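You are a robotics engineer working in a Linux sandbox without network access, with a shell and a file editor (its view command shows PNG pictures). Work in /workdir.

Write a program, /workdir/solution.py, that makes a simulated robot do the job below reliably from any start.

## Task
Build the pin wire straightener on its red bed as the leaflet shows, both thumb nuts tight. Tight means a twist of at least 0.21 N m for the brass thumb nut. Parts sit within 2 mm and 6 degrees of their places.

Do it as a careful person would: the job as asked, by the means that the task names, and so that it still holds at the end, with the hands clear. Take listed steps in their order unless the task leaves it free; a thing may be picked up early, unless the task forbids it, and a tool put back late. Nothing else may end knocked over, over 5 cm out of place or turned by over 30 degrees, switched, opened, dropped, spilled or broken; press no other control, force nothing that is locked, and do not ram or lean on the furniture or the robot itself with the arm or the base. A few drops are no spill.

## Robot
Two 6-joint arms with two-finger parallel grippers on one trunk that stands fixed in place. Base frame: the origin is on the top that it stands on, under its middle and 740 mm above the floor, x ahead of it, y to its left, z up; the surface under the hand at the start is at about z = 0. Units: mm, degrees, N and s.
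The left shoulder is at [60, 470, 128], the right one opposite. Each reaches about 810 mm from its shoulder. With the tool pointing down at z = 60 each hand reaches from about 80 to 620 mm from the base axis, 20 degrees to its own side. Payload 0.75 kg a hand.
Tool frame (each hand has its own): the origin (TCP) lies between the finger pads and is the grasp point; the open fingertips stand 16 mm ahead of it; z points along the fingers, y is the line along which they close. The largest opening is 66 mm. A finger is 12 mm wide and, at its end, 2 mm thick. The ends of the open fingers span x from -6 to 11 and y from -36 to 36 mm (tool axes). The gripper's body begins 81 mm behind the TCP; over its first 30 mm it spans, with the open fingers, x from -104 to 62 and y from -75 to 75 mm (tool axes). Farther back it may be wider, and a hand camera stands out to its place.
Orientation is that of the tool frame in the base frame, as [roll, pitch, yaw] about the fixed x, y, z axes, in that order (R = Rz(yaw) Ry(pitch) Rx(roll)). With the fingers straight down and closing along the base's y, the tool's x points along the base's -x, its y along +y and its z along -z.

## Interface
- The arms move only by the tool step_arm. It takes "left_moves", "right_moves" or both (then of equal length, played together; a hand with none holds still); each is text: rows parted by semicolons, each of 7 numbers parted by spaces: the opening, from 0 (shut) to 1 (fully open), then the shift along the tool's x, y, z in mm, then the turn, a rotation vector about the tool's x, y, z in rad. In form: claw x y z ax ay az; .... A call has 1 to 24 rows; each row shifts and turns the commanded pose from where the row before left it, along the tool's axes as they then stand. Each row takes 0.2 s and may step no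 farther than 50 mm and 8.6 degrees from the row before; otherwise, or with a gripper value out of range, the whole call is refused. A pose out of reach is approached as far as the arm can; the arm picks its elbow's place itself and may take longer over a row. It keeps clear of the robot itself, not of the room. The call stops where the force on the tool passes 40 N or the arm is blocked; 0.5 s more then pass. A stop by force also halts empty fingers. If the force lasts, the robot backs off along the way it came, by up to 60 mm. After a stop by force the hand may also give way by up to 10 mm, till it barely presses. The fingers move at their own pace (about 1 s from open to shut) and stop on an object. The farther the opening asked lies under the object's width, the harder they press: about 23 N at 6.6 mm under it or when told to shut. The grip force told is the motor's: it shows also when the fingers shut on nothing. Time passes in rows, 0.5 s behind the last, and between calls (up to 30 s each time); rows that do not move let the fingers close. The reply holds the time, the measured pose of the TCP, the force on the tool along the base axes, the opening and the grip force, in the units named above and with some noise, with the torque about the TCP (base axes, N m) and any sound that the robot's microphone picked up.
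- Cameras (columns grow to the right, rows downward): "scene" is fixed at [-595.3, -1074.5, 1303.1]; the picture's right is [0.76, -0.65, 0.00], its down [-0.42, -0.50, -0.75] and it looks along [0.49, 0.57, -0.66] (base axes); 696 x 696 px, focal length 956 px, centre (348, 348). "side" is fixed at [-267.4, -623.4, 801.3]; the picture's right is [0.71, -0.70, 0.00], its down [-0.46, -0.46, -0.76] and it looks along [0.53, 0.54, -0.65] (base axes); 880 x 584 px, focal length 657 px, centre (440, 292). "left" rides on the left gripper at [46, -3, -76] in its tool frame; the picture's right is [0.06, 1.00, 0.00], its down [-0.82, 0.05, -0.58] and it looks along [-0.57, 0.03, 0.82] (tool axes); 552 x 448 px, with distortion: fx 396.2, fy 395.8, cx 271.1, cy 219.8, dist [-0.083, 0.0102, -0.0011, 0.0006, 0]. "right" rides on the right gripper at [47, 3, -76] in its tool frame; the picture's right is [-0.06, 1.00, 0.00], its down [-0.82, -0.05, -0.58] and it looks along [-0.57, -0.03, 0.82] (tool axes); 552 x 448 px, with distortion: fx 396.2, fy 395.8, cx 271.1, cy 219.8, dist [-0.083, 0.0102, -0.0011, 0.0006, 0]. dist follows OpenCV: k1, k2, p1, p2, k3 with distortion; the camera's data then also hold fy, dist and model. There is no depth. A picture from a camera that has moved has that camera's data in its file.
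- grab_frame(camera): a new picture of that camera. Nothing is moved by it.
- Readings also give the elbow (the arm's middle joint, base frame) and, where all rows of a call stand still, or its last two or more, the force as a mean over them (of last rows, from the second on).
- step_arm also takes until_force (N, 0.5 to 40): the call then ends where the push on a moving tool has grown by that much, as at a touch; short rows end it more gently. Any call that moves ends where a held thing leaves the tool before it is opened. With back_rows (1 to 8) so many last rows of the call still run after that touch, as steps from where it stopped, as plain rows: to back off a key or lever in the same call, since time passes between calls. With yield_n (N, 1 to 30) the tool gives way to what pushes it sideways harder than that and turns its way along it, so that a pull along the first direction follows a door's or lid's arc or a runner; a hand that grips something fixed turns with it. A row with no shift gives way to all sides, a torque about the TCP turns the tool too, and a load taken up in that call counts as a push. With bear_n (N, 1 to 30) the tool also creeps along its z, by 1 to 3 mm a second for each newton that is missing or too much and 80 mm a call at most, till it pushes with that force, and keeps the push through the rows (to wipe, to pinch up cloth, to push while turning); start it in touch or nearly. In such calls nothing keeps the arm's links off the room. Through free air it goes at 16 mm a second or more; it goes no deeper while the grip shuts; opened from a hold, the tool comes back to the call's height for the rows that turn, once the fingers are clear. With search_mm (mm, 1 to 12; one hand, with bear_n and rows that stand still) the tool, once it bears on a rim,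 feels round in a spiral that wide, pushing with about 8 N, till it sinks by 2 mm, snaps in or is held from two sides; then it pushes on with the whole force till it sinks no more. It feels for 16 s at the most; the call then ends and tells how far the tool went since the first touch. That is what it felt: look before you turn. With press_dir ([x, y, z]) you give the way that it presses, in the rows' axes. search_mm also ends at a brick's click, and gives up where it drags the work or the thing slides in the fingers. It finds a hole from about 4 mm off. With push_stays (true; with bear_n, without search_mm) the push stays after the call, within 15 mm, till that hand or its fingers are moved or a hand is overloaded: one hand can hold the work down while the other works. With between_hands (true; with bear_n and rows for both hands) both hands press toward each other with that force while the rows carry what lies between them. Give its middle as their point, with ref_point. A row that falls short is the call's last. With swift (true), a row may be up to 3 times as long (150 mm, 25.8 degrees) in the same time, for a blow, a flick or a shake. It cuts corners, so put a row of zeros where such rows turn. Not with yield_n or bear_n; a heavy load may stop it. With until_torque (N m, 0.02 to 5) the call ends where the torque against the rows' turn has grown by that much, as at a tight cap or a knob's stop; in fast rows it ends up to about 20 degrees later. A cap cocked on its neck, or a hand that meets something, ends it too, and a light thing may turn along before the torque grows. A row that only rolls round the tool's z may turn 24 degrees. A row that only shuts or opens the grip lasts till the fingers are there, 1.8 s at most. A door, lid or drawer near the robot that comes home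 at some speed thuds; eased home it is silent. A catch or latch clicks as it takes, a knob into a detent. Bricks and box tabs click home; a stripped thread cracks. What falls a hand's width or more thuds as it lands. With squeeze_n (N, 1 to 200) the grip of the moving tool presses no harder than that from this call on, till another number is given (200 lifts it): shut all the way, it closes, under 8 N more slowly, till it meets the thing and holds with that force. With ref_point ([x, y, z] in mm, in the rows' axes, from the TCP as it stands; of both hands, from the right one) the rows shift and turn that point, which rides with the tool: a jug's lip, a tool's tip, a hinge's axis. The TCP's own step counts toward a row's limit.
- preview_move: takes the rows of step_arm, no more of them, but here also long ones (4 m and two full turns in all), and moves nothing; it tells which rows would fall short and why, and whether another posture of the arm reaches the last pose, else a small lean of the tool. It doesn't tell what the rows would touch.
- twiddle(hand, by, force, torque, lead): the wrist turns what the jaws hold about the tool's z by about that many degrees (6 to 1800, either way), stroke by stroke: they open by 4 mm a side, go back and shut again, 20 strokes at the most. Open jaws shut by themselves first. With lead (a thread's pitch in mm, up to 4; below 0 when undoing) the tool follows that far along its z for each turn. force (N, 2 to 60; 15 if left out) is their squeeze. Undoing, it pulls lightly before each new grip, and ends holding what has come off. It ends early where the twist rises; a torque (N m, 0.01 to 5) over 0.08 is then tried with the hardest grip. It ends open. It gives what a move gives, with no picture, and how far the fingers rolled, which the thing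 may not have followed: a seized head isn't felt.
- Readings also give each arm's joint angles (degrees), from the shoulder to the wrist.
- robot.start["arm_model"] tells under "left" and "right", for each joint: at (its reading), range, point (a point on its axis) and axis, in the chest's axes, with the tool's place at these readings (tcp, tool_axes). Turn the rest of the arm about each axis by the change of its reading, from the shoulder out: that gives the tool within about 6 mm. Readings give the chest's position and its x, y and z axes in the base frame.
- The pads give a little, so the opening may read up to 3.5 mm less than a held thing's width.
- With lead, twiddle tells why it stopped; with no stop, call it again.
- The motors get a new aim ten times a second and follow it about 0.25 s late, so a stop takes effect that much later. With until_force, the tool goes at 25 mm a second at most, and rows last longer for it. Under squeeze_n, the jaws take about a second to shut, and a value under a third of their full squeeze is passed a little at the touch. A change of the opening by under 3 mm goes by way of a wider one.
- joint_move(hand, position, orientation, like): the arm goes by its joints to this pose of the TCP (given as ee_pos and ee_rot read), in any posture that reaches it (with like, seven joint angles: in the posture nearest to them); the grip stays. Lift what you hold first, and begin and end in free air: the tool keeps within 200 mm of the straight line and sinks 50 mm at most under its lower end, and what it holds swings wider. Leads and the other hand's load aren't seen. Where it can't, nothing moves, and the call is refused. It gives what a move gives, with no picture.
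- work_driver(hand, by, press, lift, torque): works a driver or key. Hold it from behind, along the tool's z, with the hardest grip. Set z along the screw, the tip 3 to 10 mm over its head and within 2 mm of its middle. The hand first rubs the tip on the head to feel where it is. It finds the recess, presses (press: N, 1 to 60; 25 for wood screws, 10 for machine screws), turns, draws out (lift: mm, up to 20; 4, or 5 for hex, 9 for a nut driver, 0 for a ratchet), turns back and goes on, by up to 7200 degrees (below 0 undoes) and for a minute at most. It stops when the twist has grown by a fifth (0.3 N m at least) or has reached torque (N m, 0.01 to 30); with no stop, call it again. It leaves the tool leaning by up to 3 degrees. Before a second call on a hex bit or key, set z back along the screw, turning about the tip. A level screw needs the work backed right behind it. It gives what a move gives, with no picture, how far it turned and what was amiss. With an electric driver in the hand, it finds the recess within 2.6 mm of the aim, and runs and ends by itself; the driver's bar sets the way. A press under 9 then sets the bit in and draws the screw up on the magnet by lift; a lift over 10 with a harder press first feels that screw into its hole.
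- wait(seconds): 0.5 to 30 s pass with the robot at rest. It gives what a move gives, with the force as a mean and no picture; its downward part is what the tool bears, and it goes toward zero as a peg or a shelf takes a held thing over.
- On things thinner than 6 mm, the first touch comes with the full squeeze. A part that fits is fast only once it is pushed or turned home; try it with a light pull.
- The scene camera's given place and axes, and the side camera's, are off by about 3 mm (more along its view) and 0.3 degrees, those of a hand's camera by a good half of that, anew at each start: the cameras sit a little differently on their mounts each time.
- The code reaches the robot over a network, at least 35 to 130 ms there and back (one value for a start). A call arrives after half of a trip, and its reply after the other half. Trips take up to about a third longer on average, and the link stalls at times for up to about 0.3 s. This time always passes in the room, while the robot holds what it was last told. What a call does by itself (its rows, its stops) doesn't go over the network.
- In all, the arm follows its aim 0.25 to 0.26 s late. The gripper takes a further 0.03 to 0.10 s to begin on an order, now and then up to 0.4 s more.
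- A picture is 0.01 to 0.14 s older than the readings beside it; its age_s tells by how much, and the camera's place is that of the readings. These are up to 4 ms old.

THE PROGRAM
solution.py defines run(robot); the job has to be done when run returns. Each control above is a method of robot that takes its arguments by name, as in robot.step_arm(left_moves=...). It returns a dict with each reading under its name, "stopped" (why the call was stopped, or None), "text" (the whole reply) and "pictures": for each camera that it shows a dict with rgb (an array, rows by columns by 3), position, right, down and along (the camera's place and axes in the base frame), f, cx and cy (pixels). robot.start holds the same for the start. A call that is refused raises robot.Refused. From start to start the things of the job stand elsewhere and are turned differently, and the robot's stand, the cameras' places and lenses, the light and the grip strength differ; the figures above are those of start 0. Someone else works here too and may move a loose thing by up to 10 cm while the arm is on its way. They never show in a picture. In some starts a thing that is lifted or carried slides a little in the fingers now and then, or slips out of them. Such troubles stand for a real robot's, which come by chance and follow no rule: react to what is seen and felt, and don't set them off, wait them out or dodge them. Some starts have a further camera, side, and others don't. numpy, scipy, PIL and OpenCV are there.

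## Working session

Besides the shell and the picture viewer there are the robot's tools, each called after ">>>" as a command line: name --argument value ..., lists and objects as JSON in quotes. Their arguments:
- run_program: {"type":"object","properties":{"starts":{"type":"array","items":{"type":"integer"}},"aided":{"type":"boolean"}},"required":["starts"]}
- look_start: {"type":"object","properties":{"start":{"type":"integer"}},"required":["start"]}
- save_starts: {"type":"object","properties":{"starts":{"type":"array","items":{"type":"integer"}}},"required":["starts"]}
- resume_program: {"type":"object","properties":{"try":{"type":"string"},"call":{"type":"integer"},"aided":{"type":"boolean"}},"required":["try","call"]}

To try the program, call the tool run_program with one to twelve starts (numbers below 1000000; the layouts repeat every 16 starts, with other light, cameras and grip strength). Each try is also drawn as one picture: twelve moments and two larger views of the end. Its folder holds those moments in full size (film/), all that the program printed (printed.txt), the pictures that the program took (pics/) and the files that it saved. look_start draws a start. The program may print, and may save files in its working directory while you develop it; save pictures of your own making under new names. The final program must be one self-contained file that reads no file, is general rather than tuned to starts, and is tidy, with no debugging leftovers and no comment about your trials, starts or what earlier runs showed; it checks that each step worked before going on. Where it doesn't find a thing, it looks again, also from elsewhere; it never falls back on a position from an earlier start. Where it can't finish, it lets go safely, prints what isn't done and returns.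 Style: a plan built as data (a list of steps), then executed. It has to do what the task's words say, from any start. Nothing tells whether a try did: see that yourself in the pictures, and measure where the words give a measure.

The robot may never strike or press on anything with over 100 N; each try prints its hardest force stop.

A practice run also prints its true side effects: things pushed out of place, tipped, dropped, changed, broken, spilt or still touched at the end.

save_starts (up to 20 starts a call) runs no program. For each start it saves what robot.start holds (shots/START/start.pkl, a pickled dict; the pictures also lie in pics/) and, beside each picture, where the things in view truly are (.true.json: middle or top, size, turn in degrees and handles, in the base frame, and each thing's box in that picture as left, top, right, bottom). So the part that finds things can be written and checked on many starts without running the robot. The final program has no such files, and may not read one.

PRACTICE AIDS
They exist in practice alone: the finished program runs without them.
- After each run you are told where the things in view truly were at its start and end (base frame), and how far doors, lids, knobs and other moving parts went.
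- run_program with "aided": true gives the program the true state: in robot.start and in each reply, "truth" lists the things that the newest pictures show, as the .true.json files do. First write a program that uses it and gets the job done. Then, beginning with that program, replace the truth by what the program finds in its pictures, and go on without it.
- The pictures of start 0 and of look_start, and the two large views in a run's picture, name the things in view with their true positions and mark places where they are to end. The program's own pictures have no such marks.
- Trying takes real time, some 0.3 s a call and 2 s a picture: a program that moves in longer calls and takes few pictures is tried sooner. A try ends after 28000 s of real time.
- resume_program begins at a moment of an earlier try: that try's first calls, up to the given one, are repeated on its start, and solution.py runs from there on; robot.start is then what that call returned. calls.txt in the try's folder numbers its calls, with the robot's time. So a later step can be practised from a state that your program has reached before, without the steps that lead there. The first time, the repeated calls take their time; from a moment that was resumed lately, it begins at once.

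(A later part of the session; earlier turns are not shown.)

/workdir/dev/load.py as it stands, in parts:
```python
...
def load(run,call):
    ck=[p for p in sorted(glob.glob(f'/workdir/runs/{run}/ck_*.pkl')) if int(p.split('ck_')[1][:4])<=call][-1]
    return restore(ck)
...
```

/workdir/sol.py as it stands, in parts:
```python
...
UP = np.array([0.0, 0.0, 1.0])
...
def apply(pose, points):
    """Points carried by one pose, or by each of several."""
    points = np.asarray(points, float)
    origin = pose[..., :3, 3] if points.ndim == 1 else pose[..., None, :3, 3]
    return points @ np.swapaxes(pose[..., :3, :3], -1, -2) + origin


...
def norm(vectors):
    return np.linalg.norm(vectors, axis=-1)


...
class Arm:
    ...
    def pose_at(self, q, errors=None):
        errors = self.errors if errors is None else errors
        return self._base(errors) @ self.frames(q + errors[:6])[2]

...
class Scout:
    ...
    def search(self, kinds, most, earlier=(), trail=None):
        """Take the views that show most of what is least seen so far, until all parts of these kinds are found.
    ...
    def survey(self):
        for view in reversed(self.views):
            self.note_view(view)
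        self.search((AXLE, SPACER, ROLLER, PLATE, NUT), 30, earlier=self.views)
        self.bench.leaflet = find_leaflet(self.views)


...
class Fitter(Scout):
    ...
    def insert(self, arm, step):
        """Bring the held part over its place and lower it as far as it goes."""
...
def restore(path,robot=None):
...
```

```bash
cd /workdir && cat src/35_find.py; cat dev/sub.py dev/rep.py
```

```text
# ---------------------------------------------------------------------------------------
# Finding the parts
# ---------------------------------------------------------------------------------------

class TopView:
    """The level z around a place as seen from straight above, searched for circles."""

    def __init__(self, view, z, middle=None, reach=330, step=1.25):
        self.step = step
        middle = view.on_level(view.centre - [0, 50], z)[0] if middle is None else middle
        span = np.arange(-reach, reach + self.step, self.step)
        self.grid = at_height(np.stack(np.meshgrid(middle[0] + span, middle[1] + span), axis=-1), z)
        index = np.indices(self.grid.shape[:2], np.float32) / 8
        coarse = view.project(self.grid[::8, ::8]).astype(np.float32)
        colours, seen = view.sample(cv2.remap(coarse, index[1], index[0], cv2.INTER_LINEAR, borderValue=(-9, -9)))
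        seen &= (self.grid - view.pose[:3, 3]) @ view.pose[:3, 2] > 20
        tones = np.log(cv2.GaussianBlur(colours, (0, 0), 0.7) + 12)
        self.paleness = tones.min(axis=-1)
        gx, gy = (cv2.Sobel(tones, -1, *order) / 8 for order in ((1, 0), (0, 1)))
        # Each pixel's edge direction as a doubled angle (cosine, sine), faded where the edge is weak.
        field = np.stack([(gx * gx - gy * gy).sum(axis=-1), (2 * gx * gy).sum(axis=-1)])
        self.field = field * cv2.erode(seen.astype(np.uint8), np.ones((5, 5))) / (np.hypot(*field) + 0.03 ** 2)

    def roundness(self, radius):
        """For each pixel, how well the edges around it form a circle of this radius."""
        radius /= self.step
        span = np.arange(-int(radius + 3), int(radius + 3) + 1)
        spokes = span + 1j * span[:, None]
        weights = np.exp(-0.5 * ((np.abs(spokes) - radius) / 0.6) ** 2)
        kernel = weights * np.exp(2j * np.angle(spokes)) / weights.sum()
        return cv2.filter2D(self.field[0], -1, kernel.real) + cv2.filter2D(self.field[1], -1, kernel.imag)

    def pale_disc(self, radius):
        """For each pixel, how much paler most of a disc is than most of what lies around it."""
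        def around(distance):
            offsets = np.rint(circle(distance / self.step, count=12)[0, :, :2]).astype(int)
            return np.sort([np.roll(self.paleness, offset, (0, 1)) for offset in offsets], axis=0)

        return around(radius - 1.3)[2] - around(radius + 2.3)[8]

    def peaks(self, score, threshold, most):
        """Places of the highest local maxima of a score."""
        found = (score > threshold) & (score == cv2.dilate(score, np.ones((7, 7))))
        return self.grid[found][np.argsort(-score[found])[:most]]


def circles(middles, radii, count=32):
    """An outline of several level circles."""
    radii = np.broadcast_to(radii, len(middles))
    return np.concatenate([circle(radius, count=count) + middle for middle, radius in zip(middles, radii)], axis=1)


def segments(starts, ends, count):
    """An outline along some straight lines."""
    shares = np.linspace(0.04, 0.96, count) + np.array([[0], [1e-3]])
    return np.concatenate([a + shares[..., None] * np.subtract(b, a) for a, b in zip(starts, ends)], axis=1)


def face_outline(kind):
    """The edges of a part's top face, in its own frame."""
    if kind is PLATE:
        return circles(at_height(PLATE_HOLES, 0), PLATE_BORES)
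    return circles(np.zeros((2, 3)), [kind.face, kind.bore or kind.face], 56)


def colour_around(view, pose, radius):
    """The median colour on a circle as a share of the table's, or None if little of it is in view."""
    colours, seen = view.colours(apply(pose, circle(radius)[0]))
    return (np.median(colours[seen], axis=0) + 1) / view.tint if seen.sum() > 12 else None


def is_brass(colour):
    return colour is not None and colour[2] < 0.8 * colour[1] and colour[1] > 0.72 * colour[0]


def is_grey(colour):
    return colour is not None and colour[2] > colour[1] > 1.06 * colour[0]


def has_colour_of(kind, view, face):
    """Whether a face has its kind's colour.  The plate's has to hide the red bed."""
    if kind is PLATE:
        colours, seen = view.colours(apply(face, at_height(np.mgrid[-22:23:4, -105:106:5].reshape(2, -1).T, 0)))
        return np.sum(is_red(colours) & seen) < 0.08 * seen.sum()
    colour = colour_around(view, face, (kind.face + kind.bore) / 2)
    return is_brass(colour) if kind.brass else is_grey(colour)


def find_rings(view, rings, middle=None, reach=330):
    """Rings that lie on the table: the kind, the middle of the face and the quality of each."""
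    top, found = TopView(view, 13, middle, reach), []
    for ring in rings:
        outline = face_outline(ring)
        for peak in top.peaks(np.minimum(top.roundness(ring.face), top.roundness(ring.bore) + 0.1), 0.55, 10):
            guess = view.on_level(view.project(peak), ring.height)[0]
            reaches = np.array([2, 1.5]) * max(1, 250 / norm(guess - view.pose[:3, 3]))
            place, quality = fit_outline([view], lambda xyz: outline + xyz, guess, [4, 4, 4], reaches)
            if quality > 0.7 and has_colour_of(ring, view, shift(place)):
                found.append((ring, view.on_level(view.project(place), ring.height)[0], quality))
    return found


def fit_face(view, kind, pose, reach=3.0):
    """The pose of a ring's or the plate's top face near a guess, and the share of its edges that were found.

    A ring is kept on its level: its chamfers make its size too unsure to tell its distance.
    """
    scale = view.focal[0] / norm(pose[:3, 3] - view.pose[:3, 3])
    reaches = np.maximum(np.array([reach, reach / 2, 0.8, 0.6]) * scale, 2)
    if kind is PLATE:
        def moved(v):
            return pose @ nudge(v[:3], v[3:6])

        def holes(v):
            return apply(moved(v), circles(at_height(PLATE_HOLES, 0), PLATE_BORES + v[6]))

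        values, support = fit_outline([view], holes, np.zeros(7), np.array([2, 2, 1, 0.5, 0.1, 1, 0.2]), reaches)
        return moved(values), support
    values, support = fit_outline([view], lambda v: apply(pose, circles(at_height([v[:2]] * 2, 0), v[2:], 56)),
                                  [0, 0, kind.face, kind.bore], np.array([2, 2, 0.05, 0.05]), reaches)
    return pose @ shift([*values[:2], 0]), support


def find_face(view, kind, guess, reach):
    """Like fit_face, for a ring that may be as far as `reach` from the guess, or a plate that may have tipped."""
    if kind is PLATE:
        fits = [fit_face(view, PLATE, guess @ turn("x", pitch), 6 if pitch == 0 else 4)
                for pitch in (0, -3, 3, -6, 6, -9, 9, -12, 12)]
    else:
        top = TopView(view, guess[2, 3], guess[:3, 3], reach + kind.face + 5, 0.8)
        peaks = top.peaks(top.roundness(kind.face) + top.roundness(kind.bore), 0.4, 3)
        offsets = [np.zeros(3)] + [peak - guess[:3, 3] for peak in peaks if 1.5 < norm(peak - guess[:3, 3]) < reach]
        fits = [fit_face(view, kind, shift(offset) @ guess) for offset in offsets]
    return max(fits, key=lambda fit: fit[1])


def find_bores(view, ring):
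    """Guesses, on some level, at the face of a ring that is tilted or raised: whatever could be its bore."""
    top = TopView(view, 30)
    faces = shift(top.peaks(top.roundness(ring.bore), 0.45, 40))
    return [face for face in faces if has_colour_of(ring, view, face)]


def fit_tilted(views, ring, guess):
    """Fit a ring's face, at any height and tilt, that the first view shows about like a guess.

    Gives its pose and the share of its edges that were found.
    """
    def refined(pose):
        def moved(v):
            return pose @ nudge(v[:3], [*v[3:], 0])

        values, support = fit_outline(views, lambda v: apply(moved(v), face_outline(ring)), np.zeros(5),
                                      np.array([3, 3, 5, 8, 8]), (3, 2, 2))
        return moved(values), support

    pixel, tilts = views[0].project(guess[:3, 3]), np.arange(-42, 43, 7)
    places = np.vstack([views[0].on_level(pixel, z) for z in np.arange(min(ring.height, ring.width / 2) - 4, 88, 2.5)])
    attitudes = (turn("x", tilts)[:, None] @ turn("y", tilts)).reshape(-1, 4, 4)
    poses, contrast = (shift(places)[:, None] @ attitudes).reshape(-1, 4, 4), 0
    edges = [circles(np.zeros((2, 3)), [ring.face + margin, ring.bore + margin], 20)[0] for margin in (-0.9, 0.9)]
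    for view in views:
        (inner, seen), (outer, _) = (view.tones(apply(poses, edge)) for edge in edges)
        contrast = contrast + (np.minimum(norm(inner - outer), 0.35) * seen).sum(axis=1)
    return max(map(refined, poses[np.argsort(-contrast)[:4]]), key=lambda fit: fit[1])


def silhouette(view, kind, middles, margin):
    """Points `margin` outside of what a view shows of a round part's barrel, for each of some poses of its middle."""
    x, y, z = np.moveaxis(apply(inverse(middles), view.pose[:3, 3]), -1, 0)
    arc = np.linspace(-1, 1, int(kind.width / 3)) * (25 if kind is AXLE else 75)
    end = apply(turn("z", arc), [-kind.face - margin, 0, kind.barrel / 2 + margin])
    side = [0, kind.width / 2 + margin, 0] + UP * np.linspace(-0.42, 0.42, int(kind.barrel / 4))[:, None] * kind.barrel
    facing = middles @ turn("z", np.degrees(np.arctan2(y, x))) @ turn("x", 180 * (z < 0))
    return apply(facing, np.vstack([end, side, -end, -side]))


def stands_out(views, kind, middles):
    """For each of some poses of a round part's middle, how well its silhouette shows in its colour, from 0 to 1."""
    total = count = 0
    for view in views:
        (inner, seen), (outer, _) = (view.tones(silhouette(view, kind, middles, margin)) for margin in (-1.5, 1))
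        # A roller's faces mirror the table, so that only their shade sets them off.
        coloured = 1 if kind is ROLLER else np.clip(inner @ kind.hue / 0.15, 0, 1)
        by_hue = np.clip((inner - outer) @ kind.hue / 0.3, 0, 1)
        by_shade = coloured * np.minimum(norm(inner - outer) / (0.4 if kind is ROLLER else 0.6), 1)
        total, count = total + ((by_hue + by_shade) / 2 * seen).sum(axis=1), count + seen.sum(axis=1)
    return total / np.maximum(count, 0.85 * len(views) * seen.shape[1])


def fit_silhouette(views, kind, middles, spread):
    """Vary the best of some poses of a part's middle by ever smaller shifts and tilts; gives the best and its score."""
    chance = np.random.default_rng(0)
    for scale in (1, 1, 0.7, 0.5, 0.3, 0.2):
        best = middles[np.argsort(-stands_out(views, kind, middles))[:10]]
        steps = chance.normal(size=(40, len(best), 5)) * spread * scale
        steps[0] = 0
        middles = (best @ shift(steps[..., :3]) @ turn("x", steps[..., 3]) @ turn("y", steps[..., 4])).reshape(-1, 4, 4)
    scores = stands_out(views, kind, middles)
    return middles[scores.argmax()], scores.max()


def fit_lying(views, kind, guess):
    """Fit the middle of a part on its side that the first view shows about where a guess is.

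    An axle may lie or lean on something; a ring is looked for on its rim on the table.
    """
    pixel, leans = views[0].project(guess[:3, 3]), kind is AXLE
    floors, tilts = (range(0, 46, 3), np.arange(-30, 31, 10)) if leans else ([0], np.zeros(1))
    places = np.vstack([views[0].on_level(pixel, kind.width / 2 + floor) for floor in floors])
    attitudes = turn("z", np.arange(0, 180, 7.5))[:, None] @ turn("y", tilts - 90)
    middles = (shift(places)[:, None] @ attitudes.reshape(-1, 4, 4)).reshape(-1, 4, 4)
    return fit_silhouette(views, kind, middles, [2, 2, 2, 4, 4] if leans else [0, 4, 4, 8, 0])


def lying_pose(kind, views, middle):
    """The pose of a part on its side with this middle.  Close above the table, the bed or the rack it lies level."""
    x, y, z = middle[:3, 2] * np.copysign(1, middle[2, 2])
    height, tilt = middle[2, 3], np.degrees(np.arcsin(z))
    level = min(kind.width / 2 + np.array([0, BED_TOP, RACK_TOP]), key=lambda level: abs(height - level))
    if abs(height - level) < 4 and abs(tilt) < 10:
        height, tilt = level, 0
    middle = shift(at_height(middle[:3, 3], height)) @ turn("z", np.degrees(np.arctan2(-y, -x))) @ turn("y", tilt - 90)
    ends = middle @ turn("x", [0, 180]) @ shift(UP * kind.barrel / 2)
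    if kind is NUT:
        collars = apply(ends, circle(5, 1 - NUT.height)[0])
        return ends[sum(view.tones(collars)[0] @ kind.hue for view in views).sum(axis=1).argmax()]
    return ends[0]


def find_patches(view, ring):
    """Guesses at the middle of a ring that lies on its rim: the patches of its colour and about its size."""
    top = TopView(view, ring.width / 2)
    tones, seen = view.tones(top.grid)
    coloured, size = (np.clip(tones @ ring.hue / 0.3, 0, 1) * seen).astype(np.float32), ring.width / top.step
    score = cv2.GaussianBlur(coloured, (0, 0), 0.2 * size) - cv2.GaussianBlur(coloured, (0, 0), 0.6 * size)
    return list(shift(top.peaks(score, 0.3, 20)))


def find_bars(view):
    """Guesses at the middle of an axle that lies on its side: the pale bars of about its size."""
    top, bars = TopView(view, AXLE.width / 2), []
    ridges = cv2.morphologyEx(top.paleness, cv2.MORPH_TOPHAT, cv2.getStructuringElement(cv2.MORPH_ELLIPSE, (15, 15)))
    for threshold in (0.2, 0.35, 0.6):
        mask = cv2.morphologyEx((ridges > threshold).astype(np.uint8), cv2.MORPH_OPEN, np.ones((2, 2)))
        for contour in cv2.findContours(mask, cv2.RETR_LIST, cv2.CHAIN_APPROX_SIMPLE)[0]:
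            middle, sides, _ = cv2.minAreaRect(top.grid[contour[:, 0, 1], contour[:, 0, 0], :2].astype(np.float32))
            bar = shift([*middle, AXLE.width / 2])
            if (38 < max(sides) < 68 and 4 < min(sides) < 16 and is_grey(colour_around(view, bar, 2))
                    and all(norm((bar - other)[:3, 3]) > 3 for other in bars)):
                bars.append(bar)
    return bars


def match_pattern(spots, pattern, tolerance):
    """The pose (x, y, yaw) that lays most points of a pattern on spots, and how many it lays there."""
    spots, pattern = spots[:, :2] @ [1, 1j], pattern @ [1, 1j]
    best, most = None, 0
    for i, j in itertools.combinations(range(len(pattern)), 2):
        spins = (spots[None] - spots[:, None]) / (pattern[j] - pattern[i])
        for a, b in np.argwhere(np.abs(np.abs(spins) - 1) * abs(pattern[j] - pattern[i]) < tolerance):
            spin = spins[a, b] / abs(spins[a, b])
            origin = (spots[a] + spots[b] - spin * (pattern[i] + pattern[j])) / 2
            gaps = np.abs(origin + spin * pattern - spots[:, None]).min(axis=0)
            score = np.sum((gaps < tolerance) * (1 - 0.1 * gaps / tolerance))
            if score > most:
                best, most = np.array([origin.real, origin.imag, np.degrees(np.angle(spin))]), score
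    return best, int(np.ceil(most))


def find_axle_tops(view, z):
    """Places of what looks like the top of an axle at the height z."""
    top = TopView(view, z)
    return [spot for spot in top.peaks(top.roundness(4.5) * (top.pale_disc(AXLE.face) > 0.12), 0.5, 30)
            if is_grey(colour_around(view, shift(spot), 2))]


def find_axle_top(view, place, reach):
    """The middle of an axle's top face within reach of a place, on its level, or None."""
    top = TopView(view, place[2], place, reach + 10, 0.6)
    peaks = [peak for peak in top.peaks(top.pale_disc(AXLE.face), 0.12, 20)
             if norm(peak - place) < reach and is_grey(colour_around(view, shift(peak), 2))]
    if not peaks:
        return None
    # The rim's highlight is cut off at the face's own shade, so that it doesn't pull the middle aside.
    top = TopView(view, place[2], peaks[0], 10, 0.2)
    spokes = norm(top.grid - peaks[0])
    shade = np.median(top.paleness[spokes < 2])
    kernel = (np.clip((AXLE.face - spokes) / 0.4, -1, 1) * (spokes < AXLE.face * 2 ** 0.5))[20:-20, 20:-20]
    kernel[kernel != 0] -= kernel[kernel != 0].mean()
    score = cv2.filter2D(np.clip(top.paleness - shade, -0.5, -0.05), -1, kernel)
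    return top.grid[spokes < 3][score[spokes < 3].argmax()]


def locate_axle_top(view, others, spot):
    """Where two other views agree that a standing axle's top is, which a view shows at a spot; or None."""
    best, least = None, 2.0
    for z in np.arange(AXLE.height - 2, AXLE.height + RACK_TOP + 3):
        tops = [find_axle_top(other, view.on_level(view.project(spot), z)[0], 5) for other in others]
        if all(top is not None for top in tops) and norm(tops[0] - tops[1]) < least:
            best, least = np.mean(tops, axis=0), norm(tops[0] - tops[1])
    return best


def find_axle_foot(view, foot, hole):
    """The middle of a held axle's foot, on the level of a guess, from its edge against the dark hole; or None."""
    towards = turn("z", np.degrees(np.arctan2(*(view.pose[:3, 3] - foot)[1::-1])))
    places = foot + np.arange(-12, 12, 0.1)[:, None] * towards[:3, 0]
    edges = places[:, None] + apply(towards @ turn("z", np.arange(-30, 31, 10)), [4.9, 0, 1.5])
    shade = np.log(view.colours(edges)[0].sum(axis=-1) + 30).mean(axis=1)
    against_hole = norm(view.on_level(view.project(edges[:, 3]), hole[2]) - hole) < HOLE_RADIUS - 1.2
    contrast = (np.roll(shade, 4) - np.roll(shade, -4)) * against_hole
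    best = contrast[5:-5].argmax() + 5
    LOG("  foot", contrast[best], (places[best] - foot) @ towards[:3, 0], against_hole.sum())
    return places[best] if contrast[best] > 0.5 and against_hole[[best - 2, best + 2]].all() else None


def find_plate_holes(view, z):
    """Places of what looks like a hole of the bridge plate, if its face is at the height z."""
    top = TopView(view, z)
    return [spot for spot in top.peaks(top.roundness(5.2), 0.5, 20) if is_grey(colour_around(view, shift(spot), 8))]


def find_leaflet(views):
    """The pose of the middle of the leaflet's foot edge: the large pale sheet that leans back."""
    slope = np.hypot(LEAFLET_SETBACK, LEAFLET_HEIGHT)
    shades = [np.log(cv2.morphologyEx(view.image.min(axis=2), cv2.MORPH_CLOSE, np.ones((7, 7))) + np.float32(20))
              for view in views]

    def border(margin):
        across, up = LEAFLET_WIDTH / 2 + margin, np.array([-margin, slope + margin]) / slope
        corners = [(share * LEAFLET_SETBACK, side * across, share * LEAFLET_HEIGHT)
                   for share, side in zip(up[[0, 0, 1, 1]], (-1, 1, 1, -1))]
        return segments(np.array(corners), np.roll(corners, -1, 0), 7)[0]

    best = np.array([450.0, 0, 0])
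    for step, counts in ((20, (11, 22, 5)), (7, (4, 4, 4)), (2, (4, 4, 4))):
        axes = [value + step * scale * np.arange(-n, n + 1) for value, scale, n in zip(best, (1, 1, 0.3), counts)]
        poses = np.stack(np.meshgrid(*axes), axis=-1).reshape(-1, 3)
        frames, contrast = shift(at_height(poses, 0)) @ turn("z", poses[:, 2]), 0
        for view, shade in zip(views, shades):
            if view.arm is None or step < 20:
                inside, outside = (view.project(apply(frames, border(m))) for m in (-step - 1, step + 1))
                (pale, seen), (dark, also_seen) = view.sample(inside, shade), view.sample(outside, shade)
                contrast = contrast + (np.clip(pale - dark, 0, 1) * seen * also_seen).sum(axis=1)
        best = poses[contrast.argmax()]
    return flat_pose(*best)


def sub(p,*pairs):
    s=open(p).read()
    for a,b in pairs:
        if isinstance(a,tuple):
            assert s.count(a[0])==1 and s.count(a[1])==1,(p,a,s.count(a[0]),s.count(a[1]))
            i,j=s.index(a[0]),s.index(a[1]); s=s[:i]+b+s[j:]
        else:
            assert s.count(a)==1,(p,a,s.count(a)); s=s.replace(a,b)
    open(p,'w').write(s)
import sys,glob,re,numpy as np
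for d in sorted(glob.glob(f'/workdir/runs/{sys.argv[1]}_*'),key=lambda d:int(d.split('start')[-1])):
    L=open(d+'/out.txt').read(); tw=[]
    for m in re.finditer(r'tighten [-\d.]+ \[([^\]]*)\]',L):
        a=np.array(m.group(1).split(),float); tw.append(round(float(np.convolve(a,np.ones(3)/3,'valid').max()),2) if len(a)>2 else round(float(a.max()),2))
    tr=[re.sub(r'the arm was stopped in row \d+ \(\w+ hand\): ','',t)[:44] for t in re.findall(r'TROUBLE (.*)',L)]
    nuts=re.findall(r'  nut ([\d.]+) ([\d.]+)',L)
    print(d.split('start')[-1],'END' if 'END' in L else 'NOEND','stalls',L.count('STALL'),'twist',tw,'last',nuts[-1] if nuts else None,'snd',re.findall(r'heard: (\w+)',L),tr)
```

```bash
cd /workdir && cat runs/02[1245]_*/out.txt | grep -o "stopped in row [0-9]* ([a-z]* hand): [a-z ]*" | sed 's/stopped in row [0-9]* ([a-z]* hand): //' | sort | uniq -c; python3 - <<'E'
import glob,re,numpy as np
rows=[]
for f in glob.glob('runs/02[1245]_*/out.txt')+glob.glob('runs/01[6-9]_*/out.txt'):
    L=open(f).read().split('\n')
    for i,l in enumerate(L):
        m=re.search(r'stroke ([-\d.]+) ([-\d.]+) (True|False) ([-\d.]+) \[.*\] ([\d.]+)',l)
        if m:
            nxt=None;w2=None
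            for k in L[i+1:i+6]:
                c=re.search(r'centre ([\d.]+)',k)
                if c and nxt is None: nxt=float(c.group(1))
            rows.append((f.split('/')[1],m.group(3)=='True',float(m.group(5)),nxt))
for st in (False,True):
    w=np.array([r[2] for r in rows if r[1]==st]); d=np.array([r[3] for r in rows if r[1]==st and r[3] is not None])
    print(st,len(w),np.percentile(w,[0,1,5,50,95,100]),np.percentile(d,[50,90,95,99,100]))
print([r for r in rows if r[2]<25.5 or (r[3] or 0)>4])
E
```

```text
      9 the force on the tool passed its limit at 
     17 the held thing left the tool
     93 the torque grew by the amount asked
False 579 [25.9 26.  26.1 26.6 27.1 27.4] [1.26  2.6   2.919 3.722 8.28 ]
True 93 [23.8   24.904 25.96  26.4   27.04  27.5  ] [ 1.86  19.85  27.69  27.698 27.7  ]
[('024_start91', True, 25.3, None), ('021_start114', False, 26.2, 5.65), ('021_start105', False, 26.1, 8.28), ('024_start84', False, 26.2, 4.09), ('025_start82', True, 23.8, 27.7), ('018_start83', False, 26.4, 4.5), ('016_start75', False, 26.4, 4.28), ('018_start89', True, 25.6, 19.85), ('018_start89', True, 26.1, 27.69), ('018_start89', True, 25.0, 2.47)]
```

```bash
cd /workdir && grep -n -A7 "True.* 25.6$\|True.* 26.1$\|True.* 25.0$" runs/018_start89/out.txt | cut -c1-200 | head -60; grep -A6 "True.* 25.3$" runs/024_start91/out.txt | cut -c1-200; grep -h " tighten " runs/02[145]_*/out.txt | cut -c1-150 | awk 'NR%3==0' | head -40; grep -l "force on the tool passed" runs/0*/out.txt
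```

```text
960:[1277 1457]   stroke -153.73 -135.07 True -0.26 [6.2, -8.9, -0.5] 25.6
961-[1293 1472]     > step_arm {} :: stopped in row 1 (left hand): the held thing left the tool; the commanded pose is now the measured one
962-[1299 1478]    tighten -94.93 [ 0.03  0.07  0.12  0.1   0.1   0.14  0.22  0.21  0.18 -0.01  0.04 -0.01  0.03  0.13 -0.01 -0.04  0.   -0.03  0.01  0.02  0.01  0.01] 15.7
963-[1302 1481]   nut 55.01 0.79 0.75
964-[1303 1482]    centre 19.85 4.66 -5.5
965-[1304 1483]    centre 5.76 1.51 -0.7
966-[1305 1484]    centre 6.56 -3.59 1.2
967-[1308 1487]     > step_arm {'until_torque': 0.15} :: stopped in row 3 (left hand): the torque grew by the amount asked; the commanded pose is now the measured one
968:[1308 1487]   stroke -153.44 -134.62 True -0.31 [-3.2, 7.1, 4.9] 26.1
969-[1320 1499]     > step_arm {} :: stopped in row 2 (left hand): the held thing left the tool; the commanded pose is now the measured one
970-[1330 1508]    tighten -93.13 [-0.09  0.04  0.04  0.06  0.01  0.06  0.07  0.11  0.16  0.04  0.11  0.   -0.01 -0.03  0.01  0.03  0.    0.03  0.02  0.03  0.02  0.  ] 11.5
971-[1333 1511]   nut 56.9 0.74 1.19
972-[1334 1512]    centre 27.69 -7.24 2.4
973-[1335 1513]    centre 0.63 -2.32 -1.8
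974-[1336 1514]    centre 2.44 0.97 -2.8
975-[1337 1514]    centre 0.55 3.12 -0.5
--
980:[1343 1520]   stroke -153.68 -135.07 True -0.23 [6.4, -9.5, -0.7] 25.0
981-[1346 1522]   nut 54.52 0.82 0.95
982-[1347 1523]    centre 2.47 5.03 0.3
983-[1348 1524]    centre 2.51 -2.09 1.5
984-[1349 1525]    centre 0.91 -1.63 -1.3
985-[1352 1528]     > step_arm {'until_torque': 0.15} :: stopped in row 3 (left hand): the torque grew by the amount asked; the commanded pose is now the measured one
986-[1352 1528]   stroke -153.42 -135.72 True -0.1 [-1.3, 1.1, -0.4] 27.2
987-[1369 1545]    tighten -104.89 [0.12 0.23 0.28 0.24 0.2  0.23 0.18 0.11 0.11 0.16 0.08 0.16 0.23 0.28 0.37 0.38 0.33] 19.6
[1047 1202]   stroke -152.64 -108.98 True -0.16 [4.9, 3.2, 0.4] 25.3
[1052 1208]    tighten -103.45 [0.05 0.29 0.33 0.38 0.44] 27.1
[1055 1209]   nut 53.64 0.92 0.36
[1056 1212] STEP put the thumb nut at (0, 98) on the bed [387.48 -54.52  17.  ] 14.97 ('right', 20, 52, 67) None
[1056 1212]   swing right [375.35 -70.33  76.61] 2 0.0 25.0
[1059 1218]   sight thumb nut [387.17 -54.43  17.  ] [387.15 -54.56  17.  ] 0.9
[1060 1220]    centre 4.34 18.15 -0.9
[1007 1156]    tighten 162.78 [0.14 0.25 0.31 0.3  0.33 0.41 0.46] 32.1
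[887 977]    tighten -87.88 [0.   0.12 0.19 0.25 0.32 0.28 0.37 0.32 0.32 0.31 0.32 0.25 0.04 0.23 0.17 0.14 0.26 0.24 0.21 0.27 0.16 0.32] 23.3
[1028 1213]    tighten -135.31 [0.06 0.26 0.3  0.34 0.33 0.34 0.41] 33.4
[877 932]    tighten -112.93 [-0.03  0.25  0.35  0.35  0.36  0.41] 29.5
[884 941]    tighten -133.28 [0.07 0.08 0.12 0.17 0.14 0.16 0.18 0.22 0.26 0.31 0.32 0.36 0.4 ] 33.5
[1019 1142]    tighten -95.79 [0.08 0.2  0.21 0.28 0.24 0.21 0.14 0.28 0.12 0.14 0.2  0.17 0.2  0.23 0.15 0.33 0.4  0.48] 21.6
[900 1031]    tighten -94.97 [0.01 0.16 0.24 0.21 0.3  0.36 0.33 0.35 0.33 0.26 0.05 0.21 0.13 0.16 0.16 0.23 0.25 0.27 0.12 0.42 0.53 0.57] 28.6
[1062 1299]    tighten -129.6 [-0.04  0.23  0.3   0.37  0.36  0.42] 33.3
[1181 1356]    tighten -64.89 [0.09 0.16 0.15 0.2  0.2  0.14 0.13 0.25 0.34 0.11 0.17 0.19 0.22 0.16 0.03 0.27 0.44 0.51] 22.3
[1331 1696]    tighten -113.2 [0.12 0.15 0.17 0.16 0.22 0.2  0.25 0.33 0.34 0.29 0.38 0.42] 32.5
[1052 1208]    tighten -103.45 [0.05 0.29 0.33 0.38 0.44] 27.1
[1317 1532]    tighten -113.73 [0.14 0.15 0.13 0.08 0.01 0.08 0.18 0.25 0.29 0.34 0.38 0.32 0.29 0.35 0.26 0.14 0.21 0.11 0.17 0.18 0.28 0.27] 26.9
[1186 1478]    tighten -125.4 [0.07 0.25 0.28 0.33 0.37 0.4 ] 27.0
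[1423 1628]    tighten -53.91 [0.11 0.15 0.13 0.13 0.16 0.18 0.17 0.2  0.05 0.21 0.28 0.31 0.34 0.41 0.43] 21.9
[1111 1418]    tighten -110.22 [0.08 0.09 0.11 0.15 0.13 0.19 0.23 0.29 0.24 0.33 0.38 0.39] 33.1
[1125 1346]    tighten -107.56 [-0.09  0.15  0.2   0.24  0.26  0.36  0.44  0.45] 33.1
[1364 1718]    tighten 166.1 [0.13 0.23 0.28 0.22 0.17 0.13 0.13] 28.4
runs/015_start56/out.txt
runs/024_start87/out.txt
runs/025_start82/out.txt
runs/025_start85/out.txt
```

```bash
cd /workdir && cat dev/load.py | head -30; cat > /tmp/drift.py <<'E'
import sys,glob,re,pickle,numpy as np
sys.path.insert(0,'/workdir'); sys.path.insert(0,'/workdir/dev')
import sol
from sol import *
np.set_printoptions(precision=2,suppress=True,linewidth=220)
for d in sorted(glob.glob('runs/02[145]_*')+glob.glob('runs/018_start89')):
    try: T=pickle.load(open(d+'/trace.pkl','rb'))
    except Exception: continue
    L=open(d+'/out.txt').read()
    b=restore(glob.glob(d+'/ck_*survey.pkl')[0])
    by={t['n']:t for t in T}
    for m in re.finditer(r'\[(\d+) \d+\]    tighten [-\d.]+ \[([^\]]*)\]',L):
        n=int(m.group(1)); tw=np.array(m.group(2).split(),float); k=len(tw)
        t0=by[n-k-1]; a=next(a for a in b.arms if a.hand==t0['hand'])
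        P=[apply(a.pose_at(by[i]['q']),UP*16.5) for i in range(n-k,n+1)]
        p0=apply(a.pose_at(t0['q']),UP*16.5)
        dr=norm((np.array(P)-p0)[:,:2]); w=np.array([by[i]['w'] for i in range(n-k,n+1)])
        print(d[5:],k,'drift0 %.1f max %.1f'%(dr[0],dr.max()),'w %.1f %.1f %.1f'%(t0['w'],w[0],w.min()),'most %.2f'%np.convolve(np.r_[0,0,tw],np.ones(3)/3,'valid').max())
E
python3 /tmp/drift.py
```

```text
"""load(run, call): the Fitter of the checkpoint before a call; views(run, fitter, a, b): the hand views between two calls"""
import sys,glob,json,pickle; sys.path.insert(0,'/workdir')
import sol; from sol import *
sol.LOG=lambda *a:None; sol.keep_view=lambda *a,**k:None
def load(run,call):
    ck=[p for p in sorted(glob.glob(f'/workdir/runs/{run}/ck_*.pkl')) if int(p.split('ck_')[1][:4])<=call][-1]
    return restore(ck)
def views(run,f,a,b):
    d=f'/workdir/runs/{run}'; calls=[int(l.split()[0]) for l in open(d+'/calls.txt') if 'grab_frame' in l]
    pics=sorted((p for p in glob.glob(d+'/pics/*.json') if '/000_' not in p and 'true' not in p),key=lambda p:int(p.split('/')[-1].split('_')[0]))
    out={}
    for c,p in zip(calls,pics):
        hand=p[:-5].split('_')[-1]
        if a<=c<=b and hand in('left','right'):
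            pic=json.load(open(p)); pic['rgb']=cv2.imread(p[:-4]+'png')[...,::-1].copy(); arm=f.arms[hand=='right']
            out[c]=View(pic,arm,arm._solve(camera_pose(pic)@inverse(arm.mount)),66.)
    return out
def crop(v,p,r=60,size=200,text='',draw=None):
    px=v.project(np.array(p,float)); s=r*v.focal[0]/norm(np.array(p)-v.pose[:3,3]); k=size/(2*s)
    t=cv2.warpAffine(v.picture['rgb'][...,::-1],np.array([[k,0,size/2-k*px[0]],[0,k,size/2-k*px[1]]]),(size,size),flags=cv2.INTER_CUBIC)
    if draw is not None:
        for q in (v.project(draw)-px)*k+size/2: cv2.circle(t,tuple(int(x) for x in q),1,(0,255,0),-1)
    cv2.putText(t,text,(3,13),0,.45,(0,255,255),1); return t
def sheet(tiles,cols=8,name='a'):
    tiles=list(tiles)
    while len(tiles)%cols: tiles.append(tiles[0]*0)
    cv2.imwrite(f'/workdir/v/{name}.png',np.vstack([np.hstack(tiles[i:i+cols]) for i in range(0,len(tiles),cols)]))
def best_views(run,a,b,p,n=4):
    f=load(run,a); V=views(run,f,a,b); p=np.array(p,float)
    sc={c:v.shows(v.pose[None],p[None])[0,0]*(1000-norm(p-v.pose[:3,3])) for c,v in V.items()}
018_start89 22 drift0 1.5 max 9.0 w 26.4 26.6 24.0 most 0.28
018_start89 22 drift0 1.9 max 5.4 w 26.7 26.5 25.9 most 0.28
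018_start89 22 drift0 0.8 max 2.3 w 27.0 26.9 26.6 most 0.32
018_start89 22 drift0 2.1 max 8.7 w 27.0 26.6 24.3 most 0.30
018_start89 22 drift0 6.4 max 18.0 w 26.9 25.6 0.0 most 0.20
018_start89 22 drift0 7.6 max 23.4 w 27.2 26.1 0.0 most 0.11
018_start89 17 drift0 0.2 max 0.7 w 27.2 27.2 26.3 most 0.36
021_start104 9 drift0 0.7 max 0.7 w 27.1 27.1 26.6 most 0.28
021_start104 7 drift0 0.8 max 0.8 w 26.5 26.6 26.3 most 0.37
021_start104 7 drift0 0.6 max 0.6 w 26.6 26.6 26.5 most 0.40
021_start105 16 drift0 1.9 max 2.8 w 26.3 26.6 26.3 most 0.38
021_start105 13 drift0 0.6 max 0.6 w 27.0 26.0 26.0 most 0.36
021_start106 22 drift0 0.4 max 6.5 w 27.1 26.5 25.6 most 0.34
021_start106 5 drift0 5.5 max 6.6 w 27.3 26.2 25.4 most 0.37
021_start107 7 drift0 0.3 max 0.3 w 27.0 26.1 26.1 most 0.36
021_start107 7 drift0 0.2 max 0.3 w 26.1 26.1 26.0 most 0.36
021_start108 13 drift0 0.3 max 0.6 w 27.0 26.1 26.1 most 0.37
021_start108 10 drift0 0.1 max 0.6 w 26.3 26.2 26.2 most 0.37
021_start110 6 drift0 0.8 max 1.0 w 26.7 26.4 26.4 most 0.37
021_start110 13 drift0 0.6 max 0.8 w 26.8 26.3 26.3 most 0.39
021_start111 7 drift0 1.2 max 1.4 w 26.9 26.0 26.0 most 0.28
021_start111 13 drift0 0.1 max 0.2 w 26.4 26.5 26.0 most 0.36
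021_start111 7 drift0 0.5 max 0.5 w 26.6 26.2 26.2 most 0.37
021_start112 22 drift0 0.9 max 6.8 w 26.2 26.9 25.8 most 0.31
021_start112 18 drift0 3.0 max 8.0 w 27.1 26.3 24.6 most 0.40
021_start114 8 drift0 0.6 max 1.1 w 26.2 26.2 26.2 most 0.38
021_start114 7 drift0 2.6 max 3.1 w 26.5 26.4 26.1 most 0.39
021_start117 22 drift0 1.0 max 7.3 w 26.5 26.6 25.3 most 0.51
021_start117 7 drift0 0.4 max 0.4 w 26.9 26.7 26.1 most 0.37
021_start118 13 drift0 0.3 max 0.4 w 26.9 26.3 25.9 most 0.38
021_start118 6 drift0 0.2 max 0.4 w 26.3 26.2 26.2 most 0.38
021_start125 22 drift0 0.9 max 6.7 w 26.4 26.3 25.2 most 0.35
021_start125 7 drift0 1.0 max 1.0 w 26.2 26.1 26.1 most 0.42
024_start83 18 drift0 4.5 max 8.2 w 26.3 26.5 24.4 most 0.41
024_start83 22 drift0 3.0 max 7.5 w 26.7 26.7 25.3 most 0.48
024_start84 14 drift0 0.2 max 0.3 w 27.1 26.4 26.0 most 0.37
024_start84 12 drift0 0.9 max 1.3 w 26.7 26.1 26.1 most 0.36
024_start88 12 drift0 0.6 max 0.8 w 26.5 26.3 26.3 most 0.35
024_start88 20 drift0 0.0 max 7.1 w 26.3 26.3 25.4 most 0.41
024_start91 5 drift0 7.0 max 7.1 w 26.6 25.3 25.3 most 0.38
024_start91 22 drift0 0.5 max 2.5 w 26.8 26.5 26.4 most 0.34
024_start91 22 drift0 0.0 max 6.1 w 26.7 26.7 25.6 most 0.35
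024_start91 22 drift0 0.0 max 4.9 w 27.1 27.1 26.1 most 0.35
025_start81 7 drift0 0.7 max 0.7 w 27.1 26.8 25.8 most 0.37
025_start81 16 drift0 0.6 max 0.6 w 26.9 26.2 26.1 most 0.37
025_start82 6 drift0 0.5 max 0.6 w 26.7 26.5 26.4 most 0.37
025_start82 22 drift0 9.0 max 21.9 w 26.8 23.8 0.0 most 0.22
025_start82 5 drift0 0.1 max 0.9 w 26.9 26.4 26.4 most 0.39
025_start83 15 drift0 4.5 max 7.4 w 27.1 26.2 25.3 most 0.39
025_start83 22 drift0 2.3 max 6.9 w 27.2 26.6 26.2 most 0.33
025_start83 22 drift0 0.0 max 4.5 w 27.2 27.2 26.1 most 0.34
025_start84 12 drift0 0.0 max 0.2 w 26.9 26.2 26.2 most 0.37
025_start84 6 drift0 0.2 max 0.2 w 25.9 25.9 25.9 most 0.37
025_start86 6 drift0 0.4 max 0.4 w 27.0 26.2 26.2 most 0.36
025_start87 8 drift0 1.0 max 1.0 w 27.0 26.1 26.1 most 0.42
025_start87 15 drift0 0.4 max 1.1 w 26.8 26.2 26.2 most 0.38
025_start88 7 drift0 0.7 max 1.4 w 27.0 26.4 26.3 most 0.39
025_start88 7 drift0 0.3 max 0.3 w 27.0 26.9 26.9 most 0.24
025_start88 22 drift0 1.0 max 6.7 w 26.0 26.7 25.2 most 0.39
```

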